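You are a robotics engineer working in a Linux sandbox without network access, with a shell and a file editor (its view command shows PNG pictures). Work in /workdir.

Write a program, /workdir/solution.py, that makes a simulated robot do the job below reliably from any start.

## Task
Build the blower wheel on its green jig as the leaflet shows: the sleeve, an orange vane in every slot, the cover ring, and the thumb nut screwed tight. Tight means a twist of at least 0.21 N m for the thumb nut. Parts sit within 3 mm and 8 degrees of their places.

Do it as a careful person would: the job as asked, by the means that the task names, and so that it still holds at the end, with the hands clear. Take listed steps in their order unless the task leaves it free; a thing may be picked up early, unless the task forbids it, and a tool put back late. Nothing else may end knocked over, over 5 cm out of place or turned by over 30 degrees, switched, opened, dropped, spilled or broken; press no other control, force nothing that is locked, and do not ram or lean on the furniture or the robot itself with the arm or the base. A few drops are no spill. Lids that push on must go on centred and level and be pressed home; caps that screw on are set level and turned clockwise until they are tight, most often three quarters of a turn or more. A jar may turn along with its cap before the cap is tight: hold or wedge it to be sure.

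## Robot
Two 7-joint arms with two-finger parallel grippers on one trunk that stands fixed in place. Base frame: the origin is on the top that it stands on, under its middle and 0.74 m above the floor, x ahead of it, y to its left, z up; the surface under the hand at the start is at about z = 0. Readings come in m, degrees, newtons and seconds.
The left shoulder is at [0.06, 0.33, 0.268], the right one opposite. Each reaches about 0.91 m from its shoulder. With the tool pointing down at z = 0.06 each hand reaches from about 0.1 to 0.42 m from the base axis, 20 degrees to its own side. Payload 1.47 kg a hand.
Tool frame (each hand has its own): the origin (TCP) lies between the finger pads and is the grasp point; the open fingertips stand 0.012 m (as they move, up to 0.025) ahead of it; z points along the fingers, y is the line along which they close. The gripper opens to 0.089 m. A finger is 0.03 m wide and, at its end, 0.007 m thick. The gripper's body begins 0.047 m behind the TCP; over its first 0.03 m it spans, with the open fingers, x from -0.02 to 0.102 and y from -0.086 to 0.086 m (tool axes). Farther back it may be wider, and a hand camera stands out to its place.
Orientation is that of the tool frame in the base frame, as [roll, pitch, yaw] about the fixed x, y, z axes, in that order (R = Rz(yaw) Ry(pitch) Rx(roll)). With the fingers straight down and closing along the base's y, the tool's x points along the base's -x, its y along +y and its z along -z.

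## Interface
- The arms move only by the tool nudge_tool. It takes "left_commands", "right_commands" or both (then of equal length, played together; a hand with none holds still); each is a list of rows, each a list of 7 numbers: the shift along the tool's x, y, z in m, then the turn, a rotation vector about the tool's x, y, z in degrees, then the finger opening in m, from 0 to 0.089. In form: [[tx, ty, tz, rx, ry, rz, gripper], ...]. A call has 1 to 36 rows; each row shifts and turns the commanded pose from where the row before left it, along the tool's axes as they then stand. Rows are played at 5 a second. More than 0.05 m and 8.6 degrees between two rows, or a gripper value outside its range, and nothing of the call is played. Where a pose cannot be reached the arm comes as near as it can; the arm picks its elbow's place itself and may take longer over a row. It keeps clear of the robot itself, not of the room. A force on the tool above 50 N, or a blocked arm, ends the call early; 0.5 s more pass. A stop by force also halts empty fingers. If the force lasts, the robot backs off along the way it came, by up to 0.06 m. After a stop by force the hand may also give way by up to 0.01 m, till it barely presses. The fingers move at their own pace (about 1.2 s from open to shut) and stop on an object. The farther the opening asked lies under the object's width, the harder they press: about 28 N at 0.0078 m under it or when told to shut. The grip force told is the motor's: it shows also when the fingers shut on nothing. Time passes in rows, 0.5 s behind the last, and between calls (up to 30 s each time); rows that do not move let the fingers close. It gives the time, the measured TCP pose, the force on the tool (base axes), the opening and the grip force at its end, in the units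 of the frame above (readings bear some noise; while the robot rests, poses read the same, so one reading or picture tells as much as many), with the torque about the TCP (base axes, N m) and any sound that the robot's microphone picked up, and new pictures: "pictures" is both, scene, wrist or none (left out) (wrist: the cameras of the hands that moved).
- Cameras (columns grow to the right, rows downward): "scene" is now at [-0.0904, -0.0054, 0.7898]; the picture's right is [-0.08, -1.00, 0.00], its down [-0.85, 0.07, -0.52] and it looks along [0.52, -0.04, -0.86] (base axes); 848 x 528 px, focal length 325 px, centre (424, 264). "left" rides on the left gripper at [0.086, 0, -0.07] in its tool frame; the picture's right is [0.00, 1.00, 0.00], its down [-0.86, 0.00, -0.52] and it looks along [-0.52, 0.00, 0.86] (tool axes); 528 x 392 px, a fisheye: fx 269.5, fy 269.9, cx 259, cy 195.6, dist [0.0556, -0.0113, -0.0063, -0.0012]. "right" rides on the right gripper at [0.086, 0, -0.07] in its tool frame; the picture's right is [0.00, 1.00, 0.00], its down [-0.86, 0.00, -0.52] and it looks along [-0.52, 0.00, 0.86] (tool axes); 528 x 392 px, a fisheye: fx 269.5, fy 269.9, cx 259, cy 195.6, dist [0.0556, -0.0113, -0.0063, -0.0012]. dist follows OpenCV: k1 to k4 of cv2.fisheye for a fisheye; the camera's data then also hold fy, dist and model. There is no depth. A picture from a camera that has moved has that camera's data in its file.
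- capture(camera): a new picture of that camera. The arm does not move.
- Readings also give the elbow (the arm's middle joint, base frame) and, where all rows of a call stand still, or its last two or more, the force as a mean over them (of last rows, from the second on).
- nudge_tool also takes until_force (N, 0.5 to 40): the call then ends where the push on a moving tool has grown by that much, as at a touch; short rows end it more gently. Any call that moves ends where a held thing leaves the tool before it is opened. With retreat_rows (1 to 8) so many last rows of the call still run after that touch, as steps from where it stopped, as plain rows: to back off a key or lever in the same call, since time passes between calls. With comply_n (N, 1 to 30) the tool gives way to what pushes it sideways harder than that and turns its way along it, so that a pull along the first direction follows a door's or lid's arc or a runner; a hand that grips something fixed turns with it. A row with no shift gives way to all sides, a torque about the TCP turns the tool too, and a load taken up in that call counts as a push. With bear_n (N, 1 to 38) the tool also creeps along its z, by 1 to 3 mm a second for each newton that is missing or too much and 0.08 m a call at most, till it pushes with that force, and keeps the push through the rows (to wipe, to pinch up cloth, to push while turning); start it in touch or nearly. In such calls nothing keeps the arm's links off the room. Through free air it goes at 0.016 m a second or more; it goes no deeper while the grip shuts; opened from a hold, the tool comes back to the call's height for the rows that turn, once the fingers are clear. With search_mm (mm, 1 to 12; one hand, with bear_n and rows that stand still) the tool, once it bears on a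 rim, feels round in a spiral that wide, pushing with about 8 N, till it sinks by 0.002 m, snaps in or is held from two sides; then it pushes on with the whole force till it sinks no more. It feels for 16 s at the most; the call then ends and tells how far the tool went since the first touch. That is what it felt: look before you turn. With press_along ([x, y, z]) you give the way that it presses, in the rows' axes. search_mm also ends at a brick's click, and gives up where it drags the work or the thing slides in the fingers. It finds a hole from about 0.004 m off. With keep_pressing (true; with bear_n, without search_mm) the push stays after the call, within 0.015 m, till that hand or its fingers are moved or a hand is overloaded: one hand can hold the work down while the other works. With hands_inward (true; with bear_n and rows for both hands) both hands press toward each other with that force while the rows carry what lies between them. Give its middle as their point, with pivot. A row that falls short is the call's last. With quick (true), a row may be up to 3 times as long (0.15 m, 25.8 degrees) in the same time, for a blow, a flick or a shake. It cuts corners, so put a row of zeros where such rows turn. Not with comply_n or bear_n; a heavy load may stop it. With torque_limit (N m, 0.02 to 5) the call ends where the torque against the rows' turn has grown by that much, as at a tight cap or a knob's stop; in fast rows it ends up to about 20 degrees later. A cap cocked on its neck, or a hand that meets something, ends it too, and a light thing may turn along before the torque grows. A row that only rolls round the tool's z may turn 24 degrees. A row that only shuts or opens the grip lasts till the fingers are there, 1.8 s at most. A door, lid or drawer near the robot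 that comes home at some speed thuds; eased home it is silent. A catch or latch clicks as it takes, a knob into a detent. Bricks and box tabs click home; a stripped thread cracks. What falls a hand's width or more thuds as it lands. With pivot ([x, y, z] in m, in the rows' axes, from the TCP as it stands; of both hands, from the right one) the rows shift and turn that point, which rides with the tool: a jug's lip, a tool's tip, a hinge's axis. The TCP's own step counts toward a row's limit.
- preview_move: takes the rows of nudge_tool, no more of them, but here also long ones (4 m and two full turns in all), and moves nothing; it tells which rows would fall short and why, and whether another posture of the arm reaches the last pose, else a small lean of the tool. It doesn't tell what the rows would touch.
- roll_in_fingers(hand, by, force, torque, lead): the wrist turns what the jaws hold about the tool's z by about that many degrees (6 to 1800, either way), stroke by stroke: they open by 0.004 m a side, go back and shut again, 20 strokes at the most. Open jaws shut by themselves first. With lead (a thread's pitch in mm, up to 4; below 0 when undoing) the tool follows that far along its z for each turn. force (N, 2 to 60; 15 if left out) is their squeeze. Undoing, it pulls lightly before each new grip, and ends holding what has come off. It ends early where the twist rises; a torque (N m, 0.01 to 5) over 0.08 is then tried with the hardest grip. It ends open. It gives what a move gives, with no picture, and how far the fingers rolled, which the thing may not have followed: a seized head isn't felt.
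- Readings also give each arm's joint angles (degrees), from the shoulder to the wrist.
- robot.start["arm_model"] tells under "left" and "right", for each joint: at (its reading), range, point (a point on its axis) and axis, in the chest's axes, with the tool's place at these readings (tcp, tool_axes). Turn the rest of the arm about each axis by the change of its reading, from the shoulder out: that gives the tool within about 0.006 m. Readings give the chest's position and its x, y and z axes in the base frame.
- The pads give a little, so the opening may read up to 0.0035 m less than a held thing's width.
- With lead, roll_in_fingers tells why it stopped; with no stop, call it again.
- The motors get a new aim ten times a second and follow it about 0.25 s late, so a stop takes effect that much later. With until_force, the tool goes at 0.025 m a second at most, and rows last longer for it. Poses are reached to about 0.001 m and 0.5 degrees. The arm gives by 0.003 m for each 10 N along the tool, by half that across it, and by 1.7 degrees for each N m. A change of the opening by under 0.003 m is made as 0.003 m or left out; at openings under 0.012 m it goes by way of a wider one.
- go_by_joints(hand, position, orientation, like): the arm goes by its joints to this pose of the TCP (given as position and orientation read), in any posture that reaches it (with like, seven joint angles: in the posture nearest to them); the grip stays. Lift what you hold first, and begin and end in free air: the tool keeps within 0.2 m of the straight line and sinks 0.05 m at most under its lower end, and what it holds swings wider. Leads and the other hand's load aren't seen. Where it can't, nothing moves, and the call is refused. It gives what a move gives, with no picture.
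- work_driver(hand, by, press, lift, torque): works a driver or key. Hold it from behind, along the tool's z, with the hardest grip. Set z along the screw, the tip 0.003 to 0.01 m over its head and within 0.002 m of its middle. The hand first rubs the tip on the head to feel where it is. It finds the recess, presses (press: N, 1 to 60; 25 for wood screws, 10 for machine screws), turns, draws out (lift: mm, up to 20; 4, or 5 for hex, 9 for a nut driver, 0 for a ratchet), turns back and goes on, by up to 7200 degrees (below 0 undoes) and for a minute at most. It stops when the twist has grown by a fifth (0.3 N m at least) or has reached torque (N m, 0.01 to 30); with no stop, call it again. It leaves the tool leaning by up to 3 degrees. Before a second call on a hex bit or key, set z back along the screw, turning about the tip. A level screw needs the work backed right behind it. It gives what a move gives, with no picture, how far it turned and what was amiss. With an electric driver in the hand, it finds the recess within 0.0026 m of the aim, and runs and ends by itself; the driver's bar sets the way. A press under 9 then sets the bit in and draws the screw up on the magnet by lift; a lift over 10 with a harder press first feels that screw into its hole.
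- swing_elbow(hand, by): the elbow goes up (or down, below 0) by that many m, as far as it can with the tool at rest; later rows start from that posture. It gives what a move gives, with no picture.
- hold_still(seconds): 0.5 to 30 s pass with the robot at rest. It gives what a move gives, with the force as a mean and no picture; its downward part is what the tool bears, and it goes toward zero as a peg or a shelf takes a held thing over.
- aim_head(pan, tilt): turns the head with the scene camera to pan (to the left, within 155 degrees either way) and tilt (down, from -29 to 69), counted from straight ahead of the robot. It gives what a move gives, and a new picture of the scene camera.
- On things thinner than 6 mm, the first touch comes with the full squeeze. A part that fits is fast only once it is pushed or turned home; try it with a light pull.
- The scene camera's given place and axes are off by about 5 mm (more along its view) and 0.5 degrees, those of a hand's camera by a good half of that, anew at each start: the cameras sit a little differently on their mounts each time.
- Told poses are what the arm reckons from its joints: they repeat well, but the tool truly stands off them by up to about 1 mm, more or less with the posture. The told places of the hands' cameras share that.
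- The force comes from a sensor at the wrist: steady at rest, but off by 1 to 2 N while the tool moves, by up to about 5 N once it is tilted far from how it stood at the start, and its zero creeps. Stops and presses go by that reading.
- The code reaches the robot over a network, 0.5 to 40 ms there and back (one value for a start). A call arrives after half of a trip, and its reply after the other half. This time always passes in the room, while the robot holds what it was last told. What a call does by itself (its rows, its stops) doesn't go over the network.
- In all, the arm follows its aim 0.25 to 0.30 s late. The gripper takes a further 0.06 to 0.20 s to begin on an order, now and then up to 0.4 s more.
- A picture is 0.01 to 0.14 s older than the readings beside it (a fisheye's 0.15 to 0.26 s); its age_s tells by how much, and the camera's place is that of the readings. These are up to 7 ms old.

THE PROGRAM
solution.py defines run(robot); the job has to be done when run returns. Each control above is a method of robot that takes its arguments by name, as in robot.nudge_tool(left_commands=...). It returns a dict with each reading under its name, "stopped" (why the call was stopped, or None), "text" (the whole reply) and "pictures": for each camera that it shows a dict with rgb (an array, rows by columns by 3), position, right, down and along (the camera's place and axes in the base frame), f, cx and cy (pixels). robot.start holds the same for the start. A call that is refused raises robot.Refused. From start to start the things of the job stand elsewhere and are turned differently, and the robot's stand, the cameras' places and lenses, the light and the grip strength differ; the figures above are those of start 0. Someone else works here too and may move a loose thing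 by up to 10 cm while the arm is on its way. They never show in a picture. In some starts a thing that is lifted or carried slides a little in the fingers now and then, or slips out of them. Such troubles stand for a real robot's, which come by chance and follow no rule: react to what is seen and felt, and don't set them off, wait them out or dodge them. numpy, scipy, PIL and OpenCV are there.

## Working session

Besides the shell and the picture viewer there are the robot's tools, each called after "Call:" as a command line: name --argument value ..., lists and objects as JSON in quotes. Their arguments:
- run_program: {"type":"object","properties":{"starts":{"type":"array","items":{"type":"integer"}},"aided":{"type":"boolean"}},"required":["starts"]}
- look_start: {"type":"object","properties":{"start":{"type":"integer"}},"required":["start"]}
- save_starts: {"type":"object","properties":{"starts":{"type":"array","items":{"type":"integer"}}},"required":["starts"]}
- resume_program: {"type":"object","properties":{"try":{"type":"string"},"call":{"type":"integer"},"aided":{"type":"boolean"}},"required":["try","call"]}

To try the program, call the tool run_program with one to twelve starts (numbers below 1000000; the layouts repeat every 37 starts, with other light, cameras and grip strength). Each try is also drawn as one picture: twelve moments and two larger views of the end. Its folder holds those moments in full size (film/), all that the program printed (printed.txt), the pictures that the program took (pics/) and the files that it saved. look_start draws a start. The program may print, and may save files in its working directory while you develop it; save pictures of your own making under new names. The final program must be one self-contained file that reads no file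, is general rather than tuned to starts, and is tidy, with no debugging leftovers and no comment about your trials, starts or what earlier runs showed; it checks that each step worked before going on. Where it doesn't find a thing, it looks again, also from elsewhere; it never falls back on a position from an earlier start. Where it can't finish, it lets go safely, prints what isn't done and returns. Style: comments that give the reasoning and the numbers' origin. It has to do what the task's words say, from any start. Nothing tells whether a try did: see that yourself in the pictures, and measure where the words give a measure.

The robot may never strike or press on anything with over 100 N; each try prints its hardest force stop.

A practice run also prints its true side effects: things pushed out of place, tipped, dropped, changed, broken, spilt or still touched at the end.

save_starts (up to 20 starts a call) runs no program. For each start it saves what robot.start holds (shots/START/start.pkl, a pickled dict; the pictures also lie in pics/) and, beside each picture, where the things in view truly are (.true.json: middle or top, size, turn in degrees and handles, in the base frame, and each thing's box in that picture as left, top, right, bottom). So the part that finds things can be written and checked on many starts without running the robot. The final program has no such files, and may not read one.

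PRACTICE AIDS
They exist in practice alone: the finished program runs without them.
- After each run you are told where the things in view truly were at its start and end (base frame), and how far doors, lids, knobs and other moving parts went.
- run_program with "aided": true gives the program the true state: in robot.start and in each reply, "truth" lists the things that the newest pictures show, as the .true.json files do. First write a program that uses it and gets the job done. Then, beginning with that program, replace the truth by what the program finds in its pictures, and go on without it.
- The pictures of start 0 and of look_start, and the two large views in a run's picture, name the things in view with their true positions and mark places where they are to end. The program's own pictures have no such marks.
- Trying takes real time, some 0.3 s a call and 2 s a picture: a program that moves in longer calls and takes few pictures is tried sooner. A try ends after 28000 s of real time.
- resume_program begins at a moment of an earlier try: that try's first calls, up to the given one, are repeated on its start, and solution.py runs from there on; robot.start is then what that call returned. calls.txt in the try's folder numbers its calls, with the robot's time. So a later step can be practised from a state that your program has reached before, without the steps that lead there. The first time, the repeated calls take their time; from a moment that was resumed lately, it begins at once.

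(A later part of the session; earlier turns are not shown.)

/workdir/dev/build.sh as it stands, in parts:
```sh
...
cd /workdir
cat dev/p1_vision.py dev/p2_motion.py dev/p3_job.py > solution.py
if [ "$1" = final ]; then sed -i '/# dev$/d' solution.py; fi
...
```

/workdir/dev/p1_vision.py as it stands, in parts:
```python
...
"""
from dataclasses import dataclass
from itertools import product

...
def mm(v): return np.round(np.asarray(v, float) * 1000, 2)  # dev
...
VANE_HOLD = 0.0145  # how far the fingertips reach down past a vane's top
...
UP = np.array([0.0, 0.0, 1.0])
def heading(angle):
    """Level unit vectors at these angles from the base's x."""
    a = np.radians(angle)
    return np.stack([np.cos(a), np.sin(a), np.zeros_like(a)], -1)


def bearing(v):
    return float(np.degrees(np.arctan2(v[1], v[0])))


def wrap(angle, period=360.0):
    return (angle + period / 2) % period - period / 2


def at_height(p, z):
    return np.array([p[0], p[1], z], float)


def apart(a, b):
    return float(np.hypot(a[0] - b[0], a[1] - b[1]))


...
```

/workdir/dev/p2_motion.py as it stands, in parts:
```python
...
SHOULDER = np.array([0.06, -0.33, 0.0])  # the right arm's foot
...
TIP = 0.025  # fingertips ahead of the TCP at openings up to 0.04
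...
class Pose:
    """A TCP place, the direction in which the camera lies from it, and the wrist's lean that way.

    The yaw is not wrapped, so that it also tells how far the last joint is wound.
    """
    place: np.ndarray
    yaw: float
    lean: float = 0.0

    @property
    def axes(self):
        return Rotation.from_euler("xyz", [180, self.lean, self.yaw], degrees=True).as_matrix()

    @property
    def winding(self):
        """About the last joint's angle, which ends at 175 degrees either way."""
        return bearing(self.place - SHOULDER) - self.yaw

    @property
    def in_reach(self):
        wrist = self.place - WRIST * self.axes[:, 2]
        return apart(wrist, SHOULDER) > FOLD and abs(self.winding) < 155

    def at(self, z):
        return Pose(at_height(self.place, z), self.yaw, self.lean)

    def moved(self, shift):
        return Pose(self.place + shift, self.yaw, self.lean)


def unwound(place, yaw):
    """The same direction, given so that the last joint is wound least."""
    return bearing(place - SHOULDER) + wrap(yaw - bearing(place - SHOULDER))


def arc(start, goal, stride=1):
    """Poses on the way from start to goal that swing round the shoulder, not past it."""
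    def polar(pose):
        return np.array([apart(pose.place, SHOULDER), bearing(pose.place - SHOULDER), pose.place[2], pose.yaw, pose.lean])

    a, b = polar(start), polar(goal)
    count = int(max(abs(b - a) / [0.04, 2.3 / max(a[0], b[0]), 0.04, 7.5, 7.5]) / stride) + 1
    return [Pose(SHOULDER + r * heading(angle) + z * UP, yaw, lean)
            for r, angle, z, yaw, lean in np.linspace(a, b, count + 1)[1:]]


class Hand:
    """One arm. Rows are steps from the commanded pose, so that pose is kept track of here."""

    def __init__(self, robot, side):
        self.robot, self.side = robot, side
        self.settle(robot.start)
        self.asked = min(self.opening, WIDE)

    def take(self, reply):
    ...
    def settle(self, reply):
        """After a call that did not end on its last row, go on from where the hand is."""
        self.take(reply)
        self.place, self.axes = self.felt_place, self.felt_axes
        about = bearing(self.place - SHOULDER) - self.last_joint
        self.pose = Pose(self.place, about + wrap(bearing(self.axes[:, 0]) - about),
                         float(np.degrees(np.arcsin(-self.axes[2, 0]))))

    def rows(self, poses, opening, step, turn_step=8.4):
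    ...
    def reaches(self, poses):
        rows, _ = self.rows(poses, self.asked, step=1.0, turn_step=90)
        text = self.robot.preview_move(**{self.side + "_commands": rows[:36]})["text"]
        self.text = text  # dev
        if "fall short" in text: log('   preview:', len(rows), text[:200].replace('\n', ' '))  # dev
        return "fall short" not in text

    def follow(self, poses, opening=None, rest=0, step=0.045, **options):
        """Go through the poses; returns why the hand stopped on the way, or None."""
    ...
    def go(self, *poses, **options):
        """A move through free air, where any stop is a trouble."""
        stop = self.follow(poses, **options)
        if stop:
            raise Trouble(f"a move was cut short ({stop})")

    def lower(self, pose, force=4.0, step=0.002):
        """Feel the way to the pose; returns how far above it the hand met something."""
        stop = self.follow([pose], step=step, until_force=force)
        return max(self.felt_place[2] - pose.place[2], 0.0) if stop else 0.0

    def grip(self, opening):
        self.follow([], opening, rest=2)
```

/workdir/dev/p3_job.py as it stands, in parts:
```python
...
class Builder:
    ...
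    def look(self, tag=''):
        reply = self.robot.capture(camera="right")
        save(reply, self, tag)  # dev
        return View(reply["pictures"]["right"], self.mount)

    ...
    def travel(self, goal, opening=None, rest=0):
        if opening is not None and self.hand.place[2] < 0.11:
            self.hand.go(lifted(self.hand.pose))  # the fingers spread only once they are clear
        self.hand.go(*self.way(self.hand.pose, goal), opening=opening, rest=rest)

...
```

View /tmp/m.png

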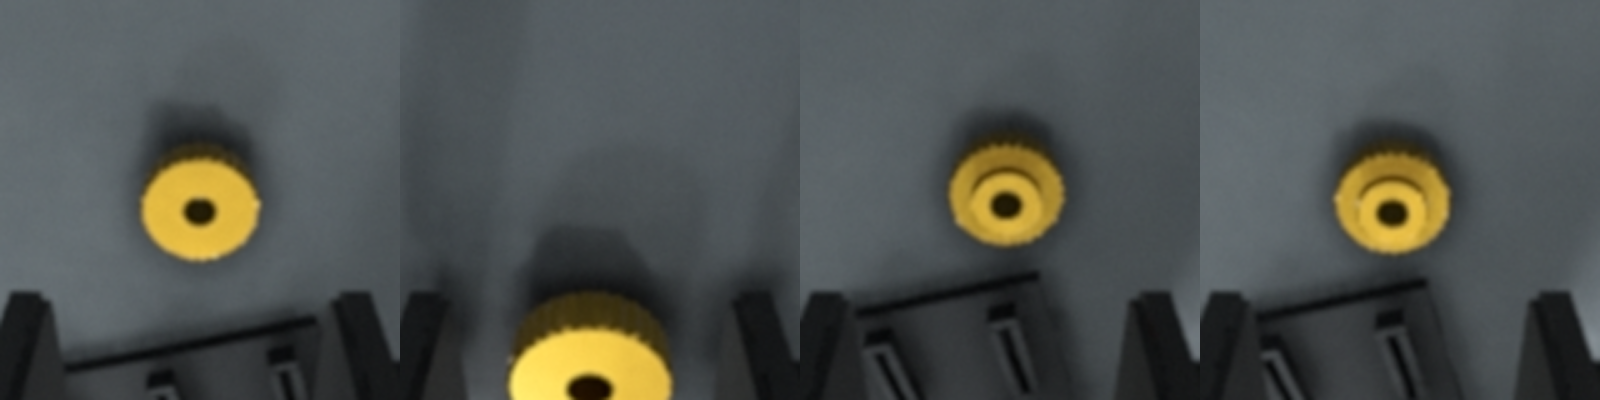

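```bash
cd /workdir; python3 - <<'E'
p=open('dev/p2_motion.py').read()
p=p.replace('''    """A TCP place, the direction in which the camera lies from it, and the wrist's lean that way.
''','''    """A TCP place, the direction in which the camera lies from it, and the wrist's lean that way and sideways.
''')
p=p.replace("    lean: float = 0.0\n","    lean: float = 0.0\n    roll: float = 0.0\n")
p=p.replace("[180, self.lean, self.yaw]","[180 + self.roll, self.lean, self.yaw]")
p=p.replace("return Pose(at_height(self.place, z), self.yaw, self.lean)","return replace(self, place=at_height(self.place, z))")
p=p.replace("return Pose(self.place + shift, self.yaw, self.lean)","return replace(self, place=self.place + shift)")
a=p.index('def arc('); b=p.index('class Hand')
p=p[:a]+'''def arc(start, goal, stride=1, shoulder=SHOULDER):
    """Poses on the way from start to goal that swing round the shoulder, not past it."""
    a, b = (np.array([apart(pose.place, shoulder), bearing(pose.place - shoulder), pose.place[2], pose.yaw, pose.lean, pose.roll])
            for pose in (start, goal))
    count = int(max(abs(b - a) / [0.04, 2.3 / max(a[0], b[0]), 0.04, 7.5, 7.5, 7.5]) / stride) + 1
    return [Pose(shoulder + r * heading(angle) + z * UP, *angles) for r, angle, z, *angles in np.linspace(a, b, count + 1)[1:]]


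'''+p[b:]
p=p.replace('''        self.robot, self.side = robot, side
''','''        self.robot, self.side = robot, side
        self.shoulder = SHOULDER * [1, 1 if side == "right" else -1, 1]
''')
p=p.replace('''        about = bearing(self.place - SHOULDER) - self.last_joint
        self.pose = Pose(self.place, about + wrap(bearing(self.axes[:, 0]) - about),
                         float(np.degrees(np.arcsin(-self.axes[2, 0]))))
''','''        self.pose = posed(self.place, self.axes, bearing(self.place - self.shoulder) - self.last_joint)
''')
p=p.replace('''def unwound(''','''def posed(place, axes, about):
    """The pose with these tool axes whose yaw is nearest to the one given."""
    roll, lean, yaw = Rotation.from_matrix(axes).as_euler("xyz", degrees=True)
    return Pose(place, about + wrap(yaw - about), lean, wrap(roll - 180))


def unwound(''')
open('dev/p2_motion.py','w').write(p)
p=open('dev/p1_vision.py').read()
p=p.replace("import dataclass\n","import dataclass, replace\n")
open('dev/p1_vision.py','w').write(p)
E
cat dev/p1_vision.py dev/p2_motion.py dev/p3_job.py > solution.py
cat >> solution.py <<'E'

def run(robot):
    b=Builder(robot); hand=b.hand; left=Hand(robot,'left')
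    b.disc=np.array([0.225,-0.175,0.025]); b.leaflet=(np.array([0.43,-0.168,0]),0.)
    def truth(tag):
        b.look(tag); r=robot.capture(camera='scene')
        v=[(t['centre'],t['yaw'],t['tilt']) for t in r['truth'] if 'vane' in t['name'] and (t['tilt']>3 or t['centre'][2]>0.06)]
        print(tag,v,mm(hand.felt_place),hand.opening,hand.force,'L',mm(left.felt_place),left.opening,left.force)
    c=np.array([0.371,-0.22,0.0]); yaw=-169+90   # long axis
    g=Pose(c+heading(yaw)*0.016+TIP*UP,yaw)
    b.travel(g.moved(0.02*UP),0.038,rest=2)
    l=hand.lower(g.moved(-0.004*UP),force=3,step=0.001); print('touch',l,hand.felt_place,hand.force)
    hand.go(hand.pose.moved(0.0004*UP)); truth('down')
    hand.grip(0.0); truth('pinched')
    hand.go(hand.pose.moved(0.01*UP),step=0.004); truth('lifted')
    V=np.array([0.30,-0.08,0.22])   # the vane's middle
    show=Pose(V+0.016*heading(30)+0.024*UP,30.)
    b.travel(show,rest=2); truth('show')
    vise=Pose(V-0.016*heading(30),-150.,0,90); vise=vise.moved(-0.012*vise.axes[:,2])
    back=vise.moved(-0.06*vise.axes[:,2])
    mid=Pose(np.array([0.30,0.15,0.30]),-150.)
    way=arc(left.pose,mid,1,left.shoulder)+arc(mid,back,1,left.shoulder)
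    print(left.follow(way,0.02),left.reply['left_joint angles'],left.reply['left_elbow'])
    print(left.reaches([vise]),left.text)
    print(left.follow([vise],step=0.005,until_force=5)); truth('vise')
    left.grip(0.0); truth('both')
    hand.grip(0.045); hand.go(hand.pose.moved(0.06*UP)); truth('released')
    up=replace(vise,lean=90)
    print(left.follow(arc(vise,up,1,left.shoulder)),left.reply['left_joint angles']); 
    top=V-0.016*heading(30)+0.037*UP
    g=Pose(top+(TIP-VANE_HOLD)*UP,-60.)
    hand.go(*arc(hand.pose,g.moved(0.04*UP)),opening=0.024,rest=2); truth('above')
    print(hand.reaches([g]),hand.text)
    print(hand.lower(g,step=0.004)); hand.grip(0.0); truth('regrip')
    left.grip(0.02); left.go(up.moved(-0.06*up.axes[:,2])); truth('done')
E
sed -n 129,132p runs/017_start9/calls.txt
```

```text
129 220.1 s nudge_tool
130 222.2 s nudge_tool
131 225.3 s nudge_tool
132 225.3 s capture
```

Call:
resume_program --try "017_start9" --call 134 --aided true

```text
start 9: the program crashed; ended at 270 s after 37 calls; force stops 0; side effects: none; picture: runs/018_start9/film.png
truly, at the start (base frame, m): orange vane middle [0.184, -0.313, 0.027], turned 0.0 degrees; orange vane middle [0.184, -0.351, 0.027], turned 0.0 degrees; orange vane middle [0.184, -0.389, 0.027], turned 0.0 degrees; orange vane middle [0.184, -0.427, 0.027], turned 0.0 degrees; orange vane middle [0.24, -0.313, 0.027], turned 0.0 degrees; orange vane middle [0.24, -0.351, 0.027], turned 0.0 degrees; orange vane middle [0.24, -0.389, 0.027], turned 0.0 degrees; orange vane middle [0.24, -0.427, 0.027], turned 0.0 degrees; orange vane middle [0.296, -0.313, 0.027], turned 0.0 degrees; orange vane middle [0.296, -0.351, 0.027], turned 0.0 degrees; orange vane middle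 [0.296, -0.389, 0.027], turned 0.0 degrees; orange vane middle [0.296, -0.427, 0.027], turned 0.0 degrees; spacer sleeve middle [0.381, -0.421, 0.021], turned 21.0 degrees; cover ring middle [0.281, 0.044, 0.009], turned -137.0 degrees; thumb nut middle [0.114, -0.222, 0.007], turned -53.0 degrees; leaflet middle [0.523, -0.168, 0.133], turned -89.0 degrees
truly, at the end (base frame, m): orange vane middle [0.184, -0.313, 0.027], turned 0.0 degrees; orange vane middle [0.184, -0.351, 0.027], turned 0.0 degrees; orange vane middle [0.184, -0.389, 0.027], turned 0.0 degrees; orange vane middle [0.184, -0.427, 0.027], turned 0.0 degrees; orange vane middle [0.226, -0.233, 0.046], turned -55.0 degrees; orange vane middle [0.254, -0.225, 0.046], turned -25.0 degrees; orange vane middle [0.276, -0.204, 0.046], turned 5.0 degrees; orange vane middle [0.284, -0.175, 0.046], turned 35.0 degrees; orange vane middle [0.276, -0.146, 0.046], turned 65.0 degrees; orange vane middle [0.385, -0.246, 0.013], turned 117.0 degrees; orange vane middle [0.296, -0.389, 0.027], turned 0.0 degrees; orange vane middle [0.296, -0.427, 0.027], turned 0.0 degrees; spacer sleeve middle [0.225, -0.175, 0.046], turned 78.0 degrees; cover ring middle [0.281, 0.044, 0.009], turned -137.0 degrees; thumb nut middle [0.139, -0.027, 0.007], turned -24.0 degrees; wheel disc middle [0.225, -0.175, 0.053], turned -90.0 degrees
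touch 0.0032999999999999974 [ 0.3748 -0.2354  0.0243] [-0.5 -0.1  0.7]
down [([0.371, -0.22, 0.001], -169.0, 90)] [ 374.8 -235.4   24.3] 0.0374 [-0.4  0.   0.5] L [249.8 450.7 339.5] 0.0889 [-0.3 -0.4 -0.1]
pinched [([0.372, -0.22, 0.001], -169.0, 90)] [ 375.5 -235.2   25.1] 0.0259 [0.9 0.  2.9] L [249.8 450.7 339.5] 0.0889 [-0.3 -0.4 -0.1]
lifted [([0.371, -0.22, 0.011], -169.0, 90)] [ 374.4 -235.6   35. ] 0.0259 [-0.3 -0.6  0. ] L [249.8 450.7 339.5] 0.0889 [-0.3 -0.4 -0.1]
show [([0.3, -0.079, 0.22], -60.0, 90)] [312.7 -71.8 244.4] 0.0259 [-0.2 -0.5 -0.1] L [249.8 450.7 339.5] 0.0889 [-0.3 -0.4 -0.1]
the arm fell short [165.6, -109.0, -1.6, 116.7, -11.9, 172.0, -139.6] [0.345, 0.4019, 0.2221]
False left hand would fall short: row 1, 2 (row 1: joint 1, 2 at its end (1 is at the shoulder); short by 0.167 m and 57.0 degrees; another posture of the arm reaches the last pose)
the arm fell short
vise [([0.3, -0.079, 0.22], -60.0, 90)] [312.7 -71.8 244.4] 0.0259 [-0.2 -0.5 -0.1] L [304.1 307.5 312.2] 0.0205 [ 0.   0.1 -0.1]
both [([0.3, -0.079, 0.22], -60.0, 90)] [312.7 -71.8 244.4] 0.0259 [-0.2 -0.5 -0.1] L [304.1 307.5 312.2] 0.0 [0. 0. 0.]
released [([0.385, -0.246, 0.013], 117.0, 90)] [314.  -72.3 304.3] 0.0457 [-0.1 -0.5 -0.2] L [304.1 307.5 312.2] 0.0 [0. 0. 0.]
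the arm fell short [175.5, -115.6, 6.3, 118.1, -26.4, 165.9, -131.9]
above [([0.385, -0.246, 0.013], 117.0, 90)] [286.2 -87.7 307.8] 0.0245 [-0.1 -0.3  0.1] L [304.2 305.2 313.5] 0.0 [-0.4 -0.1 -0.2]
True every row is in reach
0.0
regrip [([0.385, -0.246, 0.013], 117.0, 90)] [286.3 -87.8 268.2] 0.0 [-0.2 -0.2  0.3] L [304.2 305.2 313.5] 0.0 [-0.4 -0.1 -0.2]
Traceback (most recent call last):
  File "solution.py", line 1074, in run
    left.grip(0.02); left.go(up.moved(-0.06*up.axes[:,2])); truth('done')
                     ~~~~~~~^^^^^^^^^^^^^^^^^^^^^^^^^^^^^^
  File "solution.py", line 623, in go
    raise Trouble(f"a move was cut short ({stop})")
<run_path>.Trouble: a move was cut short (the arm fell short)
```

```bash
cd /workdir; cp solution.py /tmp/exp1.py; python3 - <<'E'
for f in ('dev/p2_motion.py','solution.py'):
    p=open(f).read()
    p=p.replace('''        self.shoulder = SHOULDER * [1, 1 if side == "right" else -1, 1]
''','''        self.mirror = 1 if side == "right" else -1  # the left arm and its joints are a mirror image
        self.shoulder = SHOULDER * [1, self.mirror, 1]
''')
    p=p.replace("bearing(self.place - self.shoulder) - self.last_joint)","bearing(self.place - self.shoulder) - self.mirror * self.last_joint)")
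    open(f,'w').write(p)
E
```

```text
(no output)
```

Call:
resume_program --try "017_start9" --call 134 --aided true

```text
start 9: the program ran to its end; ended at 272 s after 39 calls; force stops 0; side effects: none; picture: runs/019_start9/film.png
truly, at the start (base frame, m): orange vane middle [0.184, -0.313, 0.027], turned 0.0 degrees; orange vane middle [0.184, -0.351, 0.027], turned 0.0 degrees; orange vane middle [0.184, -0.389, 0.027], turned 0.0 degrees; orange vane middle [0.184, -0.427, 0.027], turned 0.0 degrees; orange vane middle [0.24, -0.313, 0.027], turned 0.0 degrees; orange vane middle [0.24, -0.351, 0.027], turned 0.0 degrees; orange vane middle [0.24, -0.389, 0.027], turned 0.0 degrees; orange vane middle [0.24, -0.427, 0.027], turned 0.0 degrees; orange vane middle [0.296, -0.313, 0.027], turned 0.0 degrees; orange vane middle [0.296, -0.351, 0.027], turned 0.0 degrees; orange vane middle [0.296, -0.389, 0.027], turned 0.0 degrees; orange vane middle [0.296, -0.427, 0.027], turned 0.0 degrees; spacer sleeve middle [0.381, -0.421, 0.021], turned 21.0 degrees; cover ring middle [0.281, 0.044, 0.009], turned -137.0 degrees; thumb nut middle [0.114, -0.222, 0.007], turned -53.0 degrees; leaflet middle [0.523, -0.168, 0.133], turned -89.0 degrees
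truly, at the end (base frame, m): orange vane middle [0.184, -0.313, 0.027], turned 0.0 degrees; orange vane middle [0.184, -0.351, 0.027], turned 0.0 degrees; orange vane middle [0.184, -0.389, 0.027], turned 0.0 degrees; orange vane middle [0.184, -0.427, 0.027], turned 0.0 degrees; orange vane middle [0.226, -0.233, 0.046], turned -55.0 degrees; orange vane middle [0.254, -0.225, 0.046], turned -25.0 degrees; orange vane middle [0.276, -0.204, 0.046], turned 5.0 degrees; orange vane middle [0.284, -0.175, 0.046], turned 35.0 degrees; orange vane middle [0.276, -0.146, 0.046], turned 65.0 degrees; orange vane middle [0.207, 0.042, 0.004], turned 107.0 degrees; orange vane middle [0.296, -0.389, 0.027], turned 0.0 degrees; orange vane middle [0.296, -0.427, 0.027], turned 0.0 degrees; spacer sleeve middle [0.225, -0.175, 0.046], turned 78.0 degrees; cover ring middle [0.281, 0.044, 0.009], turned -137.0 degrees; thumb nut middle [0.139, -0.027, 0.007], turned -24.0 degrees; wheel disc middle [0.225, -0.175, 0.053], turned -90.0 degrees
touch 0.0034000000000000002 [ 0.3748 -0.2357  0.0244] [-0.3  0.   0.8]
down [([0.371, -0.22, 0.001], -169.0, 90)] [ 374.7 -235.8   24.4] 0.0374 [0.1 0.  0.6] L [249.9 450.5 339.5] 0.0889 [-0.3 -0.4 -0.1]
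pinched [([0.372, -0.22, 0.001], -169.0, 90)] [ 375.4 -235.5   25.1] 0.0259 [ 0.8 -0.3  2.7] L [249.9 450.5 339.5] 0.0889 [-0.3 -0.4 -0.1]
lifted [([0.372, -0.22, 0.011], -169.0, 90)] [ 374.7 -235.9   34.6] 0.0259 [-0.3 -0.3 -0.1] L [249.9 450.5 339.5] 0.0889 [-0.3 -0.4 -0.1]
show [([0.3, -0.079, 0.22], -60.0, 90)] [313.4 -71.6 243.8] 0.0259 [-0.1 -0.3 -0.1] L [249.9 450.5 339.5] 0.0889 [-0.3 -0.4 -0.1]
the arm fell short [109.1, -89.9, -95.6, 174.5, -174.9, 44.1, -7.1] [0.205, 0.59, 0.2639]
False left hand would fall short: row 1 (row 1: joint 5 at its end (1 is at the shoulder); short by 0.066 m and 8.0 degrees; another posture of the arm reaches the last pose)
the arm fell short
vise [([0.3, -0.079, 0.22], -60.0, 90)] [313.4 -71.6 243.8] 0.0259 [-0.1 -0.3 -0.1] L [259.6 -15.8 228.6] 0.0205 [ 0.   0.2 -0.2]
both [([0.3, -0.079, 0.22], -60.0, 90)] [313.4 -71.6 243.8] 0.0259 [-0.1 -0.3 -0.1] L [259.6 -15.8 228.6] 0.0 [-0.2  0.3 -0.1]
released [([0.207, 0.042, 0.004], 107.0, 90)] [313.9 -72.  304.4] 0.0457 [-0.1 -0.3 -0.2] L [259.6 -15.8 228.6] 0.0 [-0.2  0.3 -0.1]
the arm fell short [112.6, -84.3, -90.6, 172.9, -175.0, 45.3, 0.5]
above [([0.207, 0.042, 0.004], 107.0, 90)] [286.2 -87.5 307.5] 0.0245 [ 0.  -0.4  0.2] L [261.4 -20.  229.4] 0.0 [-0.6 -0.5 -0.2]
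True every row is in reach
0.0
regrip [([0.207, 0.042, 0.004], 107.0, 90)] [286.3 -88.  268.5] 0.0 [-0.1 -0.4  0. ] L [261.4 -20.  229.4] 0.0 [-0.6 -0.5 -0.2]
done [([0.207, 0.042, 0.004], 107.0, 90)] [286.3 -88.  268.5] 0.0 [-0.1 -0.4  0. ] L [250.2 -25.  219.2] 0.0202 [-0.2 -0.1 -0.3]
```

```bash
cd /workdir; python3 - <<'E'
p=open('solution.py').read()
a=p.index("    V=np.array([0.30,-0.08,0.22])")
p=p[:a]+'''    V=np.array([0.31,-0.03,0.19])   # the vane's middle
    X=np.array([1.,0,0])
    show=Pose(V,180.,0,-45); print(show.axes[:,2]); zR=show.axes[:,2]; show=show.moved(-0.016*X-0.024*zR)
    s2=Pose(show.place,180.)
    b.travel(s2); hand.go(*arc(s2,show),rest=2); truth('show'); print(hand.reply['right_joint angles'])
    vise=Pose(V+0.016*X,0.,0,-45); zL=vise.axes[:,2]; print(zL); vise=vise.moved(-0.012*zL)
    back=vise.moved(-0.06*zL)
    mid=Pose(np.array([0.30,0.20,0.30]),0.)
    way=arc(left.pose,mid,1,left.shoulder)+arc(mid,back,1,left.shoulder)
    print(left.follow(way,0.02),left.reply['left_joint angles'],left.reply['left_elbow'])
    print(left.reaches([vise]),left.text)
    print(left.follow([vise],step=0.005,until_force=5)); truth('vise')
    left.grip(0.0); truth('both')
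    hand.grip(0.045); hand.go(hand.pose.moved(-0.06*zR)); truth('released')
    up=Pose(vise.place,90.,45.); print(up.axes)
    print(left.follow([up]),left.reply['left_joint angles']); 
    top=V+0.016*X-0.037*zR
    g=Pose(top-(TIP-VANE_HOLD)*zR,90.,-45.); print(g.axes)
    hand.go(g.moved(-0.04*zR),opening=0.024,rest=2); truth('above'); print(hand.reply['right_joint angles'])
    print(hand.reaches([g]),hand.text)
    print(hand.follow([g],step=0.004,until_force=4)); hand.grip(0.0); truth('regrip')
    left.grip(0.02); left.go(up.moved(-0.08*zL)); truth('done')
    hand.go(Pose(hand.place,90.),rest=2); truth('upright'); print(hand.felt_place+0.0315*hand.felt_axes[:,2])
'''
open('solution.py','w').write(p)
E
python3 - <<'E'
import numpy as np
from scipy.spatial.transform import Rotation as R
for a in ((180,0,-45),(0,0,-45),(90,45,0),(90,-45,0)): print(a,R.from_euler('xyz',[180+a[2],a[1],a[0]],degrees=True).as_matrix().T.round(2).tolist())
E
```

```text
(180, 0, -45) [[-1.0, 0.0, 0.0], [0.0, 0.71, 0.71], [0.0, 0.71, -0.71]]
(0, 0, -45) [[1.0, 0.0, 0.0], [0.0, -0.71, 0.71], [0.0, -0.71, -0.71]]
(90, 45, 0) [[0.0, 0.71, -0.71], [1.0, -0.0, 0.0], [0.0, -0.71, -0.71]]
(90, -45, 0) [[0.0, 0.71, 0.71], [1.0, -0.0, 0.0], [0.0, 0.71, -0.71]]
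```

Call:
resume_program --try "017_start9" --call 134 --aided true

```text
start 9: the program crashed; ended at 253 s after 14 calls; force stops 0; side effects: none; picture: runs/020_start9/film.png
truly, at the start (base frame, m): orange vane middle [0.184, -0.313, 0.027], turned 0.0 degrees; orange vane middle [0.184, -0.351, 0.027], turned 0.0 degrees; orange vane middle [0.184, -0.389, 0.027], turned 0.0 degrees; orange vane middle [0.184, -0.427, 0.027], turned 0.0 degrees; orange vane middle [0.24, -0.313, 0.027], turned 0.0 degrees; orange vane middle [0.24, -0.351, 0.027], turned 0.0 degrees; orange vane middle [0.24, -0.389, 0.027], turned 0.0 degrees; orange vane middle [0.24, -0.427, 0.027], turned 0.0 degrees; orange vane middle [0.296, -0.313, 0.027], turned 0.0 degrees; orange vane middle [0.296, -0.351, 0.027], turned 0.0 degrees; orange vane middle [0.296, -0.389, 0.027], turned 0.0 degrees; orange vane middle [0.296, -0.427, 0.027], turned 0.0 degrees; spacer sleeve middle [0.381, -0.421, 0.021], turned 21.0 degrees; cover ring middle [0.281, 0.044, 0.009], turned -137.0 degrees; thumb nut middle [0.114, -0.222, 0.007], turned -53.0 degrees; leaflet middle [0.523, -0.168, 0.133], turned -89.0 degrees
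truly, at the end (base frame, m): orange vane middle [0.184, -0.313, 0.027], turned 0.0 degrees; orange vane middle [0.184, -0.351, 0.027], turned 0.0 degrees; orange vane middle [0.184, -0.389, 0.027], turned 0.0 degrees; orange vane middle [0.226, -0.233, 0.046], turned -55.0 degrees; orange vane middle [0.254, -0.225, 0.046], turned -25.0 degrees; orange vane middle [0.276, -0.204, 0.046], turned 5.0 degrees; orange vane middle [0.284, -0.175, 0.046], turned 35.0 degrees; orange vane middle [0.276, -0.146, 0.046], turned 65.0 degrees; orange vane middle [0.316, 0.19, 0.006], turned -139.0 degrees; orange vane middle [0.296, -0.389, 0.027], turned 0.0 degrees; orange vane middle [0.296, -0.427, 0.027], turned 0.0 degrees; spacer sleeve middle [0.225, -0.175, 0.046], turned 78.0 degrees; cover ring middle [0.281, 0.044, 0.009], turned -137.0 degrees; thumb nut middle [0.139, -0.027, 0.007], turned -24.0 degrees; wheel disc middle [0.225, -0.175, 0.053], turned -90.0 degrees; leaflet middle [0.523, -0.168, 0.133], turned -89.0 degrees
touch 0.0034000000000000002 [ 0.3748 -0.2357  0.0244] [-0.3  0.   0.8]
down [([0.371, -0.22, 0.001], -169.0, 90)] [ 374.7 -235.8   24.4] 0.0374 [0.1 0.  0.6] L [249.9 450.5 339.5] 0.0889 [-0.3 -0.4 -0.1]
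pinched [([0.372, -0.22, 0.001], -169.0, 90)] [ 375.4 -235.5   25.1] 0.0259 [ 0.8 -0.3  2.7] L [249.9 450.5 339.5] 0.0889 [-0.3 -0.4 -0.1]
lifted [([0.372, -0.22, 0.011], -169.0, 90)] [ 374.7 -235.9   34.6] 0.0259 [-0.3 -0.3 -0.1] L [249.9 450.5 339.5] 0.0889 [-0.3 -0.4 -0.1]
[ 0.      0.7071 -0.7071]
Traceback (most recent call last):
  File "solution.py", line 1060, in run
    b.travel(s2); hand.go(*arc(s2,show),rest=2); truth('show'); print(hand.reply['right_joint angles'])
                  ~~~~~~~^^^^^^^^^^^^^^^^^^^^^^
  File "solution.py", line 622, in go
    stop = self.follow(poses, **options)
  File "solution.py", line 611, in follow
    raise Dropped("it slipped out of the fingers")
<run_path>.Dropped: it slipped out of the fingers
```

```bash
cd /workdir; tail -5 runs/020_start9/log.txt | cut -c1-250
```

```text
  0 t=242 p=[ 374.7 -235.9   34.6] y=-79 l=0 e=[-0.1 -0.2 -0.2] F=[-0.3 -0.3 -0.1] T=[ 0.05 -0.02  0.  ] op=0.0259 q7=99.2 
  0 look lifted
  0 t=250 p=[305.3 -61.1 201.3] y=158 l=0 e=[-0.4  0.5 -1.6] F=[-0.2 -0.6  0.1] T=[ 0.09 -0.02  0.  ] op=0.0259 q7=-74.7 
  0 t=252 p=[293.9 -46.3 205.4] y=180 l=0 e=[-0.1  0.7 -1.6] F=[-0.2 -0.6  0. ] T=[ 0.1  -0.02  0.01] op=0.0259 q7=-92.0 
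  0 t=253 p=[293.3 -46.5 205.7] y=180 l=0 e=[-0.7  0.5 -1.3] F=[ 0.  -0.4  0.4] T=[0.03 0.   0.01] op=0.0 q7=-99.7 stopped in row 7 (right hand): the held thing left the tool; the commanded pose is now the measured one
```

```bash
cd /workdir; cp solution.py /tmp/exp2.py; cat dev/p1_vision.py dev/p2_motion.py dev/p3_job.py > solution.py
cat >> solution.py <<'E'

def run(robot):
    b=Builder(robot); hand=b.hand
    b.disc=np.array([0.225,-0.175,0.025]); b.leaflet=(np.array([0.43,-0.168,0]),0.)
    def vane():
        r=robot.capture(camera='right')
        v=[t for t in r['truth'] if 'vane' in t['name'] and (t['tilt']>30)]
        return v[0] if v else None
    def rel():
        v=vane()
        return None if v is None else (mm((np.array(v['centre'])-hand.felt_place)@hand.felt_axes).round(1).tolist(),v['tilt'],hand.opening,hand.reply['right_grip_force'])
    spot=np.array([0.36,-0.2,0])
    for trial,(op,press,off) in enumerate([(0.0,0.0004,0.016),(0.0245,0.0004,0.016),(0.0245,0,0.016),(0.0,0,0.016),(0.022,0,0.016),(0.0,0,0.010)]):
        b.travel(Pose(np.array([0.33,-0.2,0.2]),0.),rest=3)
        v=vane()
        if v is None or v['centre'][2]>0.002: print('gone',v); break
        c=at_height(v['centre'],0); yaw=wrap(v['yaw']+90+20,180)-20
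        g=Pose(c+heading(yaw)*off+TIP*UP,yaw)
        b.travel(g.moved(0.02*UP),0.038,rest=2)
        hand.lower(g.moved(-0.004*UP),force=3,step=0.001)
        hand.go(hand.pose.moved(press*UP))
        hand.grip(op); out=[rel()]
        try:
            hand.go(hand.pose.moved(0.01*UP),step=0.004); out.append(rel())
            p=hand.pose.moved(0.02*UP); hand.go(p,rest=36); out.append(rel()); b.look('pinch')
            for roll in (-35,35,0):
                hand.go(*arc(hand.pose,replace(p,roll=roll)),rest=5); out.append(rel())
            hand.lower(g.moved(-0.004*UP),force=3,step=0.002); hand.grip(0.04)
        except Dropped: out.append('DROPPED')
        print(trial,op,press,off,out)
E
```

```text
(no output)
```

Call:
resume_program --try "017_start9" --call 134 --aided true

```text
start 9: the program ran to its end; ended at 455 s after 119 calls; force stops 0; side effects: bw vane10 is still touched; picture: runs/021_start9/film.png
truly, at the start (base frame, m): orange vane middle [0.184, -0.313, 0.027], turned 0.0 degrees; orange vane middle [0.184, -0.351, 0.027], turned 0.0 degrees; orange vane middle [0.184, -0.389, 0.027], turned 0.0 degrees; orange vane middle [0.184, -0.427, 0.027], turned 0.0 degrees; orange vane middle [0.24, -0.313, 0.027], turned 0.0 degrees; orange vane middle [0.24, -0.351, 0.027], turned 0.0 degrees; orange vane middle [0.24, -0.389, 0.027], turned 0.0 degrees; orange vane middle [0.24, -0.427, 0.027], turned 0.0 degrees; orange vane middle [0.296, -0.313, 0.027], turned 0.0 degrees; orange vane middle [0.296, -0.351, 0.027], turned 0.0 degrees; orange vane middle [0.296, -0.389, 0.027], turned 0.0 degrees; orange vane middle [0.296, -0.427, 0.027], turned 0.0 degrees; spacer sleeve middle [0.381, -0.421, 0.021], turned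 21.0 degrees; cover ring middle [0.281, 0.044, 0.009], turned -137.0 degrees; thumb nut middle [0.114, -0.222, 0.007], turned -53.0 degrees; leaflet middle [0.523, -0.168, 0.133], turned -89.0 degrees
truly, at the end (base frame, m): orange vane middle [0.184, -0.313, 0.027], turned 0.0 degrees; orange vane middle [0.184, -0.351, 0.027], turned 0.0 degrees; orange vane middle [0.226, -0.233, 0.046], turned -55.0 degrees; orange vane middle [0.254, -0.225, 0.046], turned -25.0 degrees; orange vane middle [0.276, -0.204, 0.046], turned 5.0 degrees; orange vane middle [0.284, -0.175, 0.046], turned 35.0 degrees; orange vane middle [0.276, -0.146, 0.046], turned 65.0 degrees; orange vane middle [0.336, -0.225, 0.001], turned 179.0 degrees; orange vane middle [0.296, -0.389, 0.027], turned 0.0 degrees; spacer sleeve middle [0.225, -0.175, 0.046], turned 78.0 degrees; cover ring middle [0.281, 0.044, 0.009], turned -137.0 degrees; thumb nut middle [0.139, -0.027, 0.007], turned -24.0 degrees; wheel disc middle [0.225, -0.175, 0.053], turned -90.0 degrees; leaflet middle [0.523, -0.168, 0.133], turned -89.0 degrees; medium black gland body middle [0.338, 0.485, 0.015], turned -85.0 degrees; large grey gland body middle [0.338, 0.395, 0.015], turned -65.0 degrees
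0 0.0 0.0004 0.016 [([-14.8, 0.0, 24.1], 90, 0.0259, 28.1), ([-14.6, 0.0, 23.6], 90, 0.0259, 27.7), ([-14.6, -0.5, 23.7], 90, 0.0259, 27.8), 'DROPPED']
1 0.0245 0.0004 0.016 [([-15.7, 0.5, 27.4], 90, 0.0241, 0.1), ([-15.9, 0.1, 37.8], 90, 0.0241, 0.1), ([-16.0, -0.1, 57.7], 90, 0.0241, 0.1), ([-15.7, -33.2, 47.6], 90, 0.0241, 0.0), ([-15.7, 33.8, 46.8], 90, 0.0241, 0.1), ([-15.8, 0.5, 57.9], 90, 0.0241, 0.0)]
2 0.0245 0 0.016 [([-16.3, -0.3, 27.5], 90, 0.0245, 0.0), ([-16.2, -0.5, 37.9], 90, 0.0245, 0.0), ([-16.2, -0.4, 57.6], 90, 0.0245, 0.0), ([-15.6, -33.4, 47.2], 90, 0.0245, 0.0), ([-16.1, 32.8, 47.0], 90, 0.0245, 0.1), ([-16.7, 0.2, 57.2], 90, 0.0245, 0.1)]
3 0.0 0 0.016 [([-16.5, -0.7, 27.4], 90, 0.0, 21.3), ([-16.3, -0.3, 37.0], 90, 0.0, 21.0), ([-16.2, -1.0, 57.6], 90, 0.0, 21.2), ([-16.1, -33.7, 46.9], 90, 0.0, 21.4), ([-16.9, 32.7, 46.9], 90, 0.0, 21.5), ([-16.6, -0.4, 57.8], 90, 0.0, 21.3)]
4 0.022 0 0.016 [([-16.4, -0.3, 30.3], 90, 0.022, 0.0), ([-16.0, -0.4, 40.1], 90, 0.022, 0.1), ([-16.3, -0.2, 60.6], 90, 0.022, 0.1), ([-16.0, -35.0, 49.0], 90, 0.022, 0.1), ([-16.6, 22.2, 56.4], 90, 0.022, 0.0), ([-16.1, -9.1, 59.6], 90, 0.022, 0.0)]
5 0.0 0 0.01 [([-10.2, -0.2, 30.7], 90, 0.0, 22.5), ([-10.0, -0.2, 39.9], 90, 0.0, 22.9), ([-9.8, -0.4, 60.4], 90, 0.0, 22.7), ([-9.4, -34.6, 50.0], 90, 0.0, 23.0), ([-10.5, 23.5, 56.9], 90, 0.0, 22.9), ([-9.5, -8.2, 60.6], 90, 0.0, 22.5)]
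```

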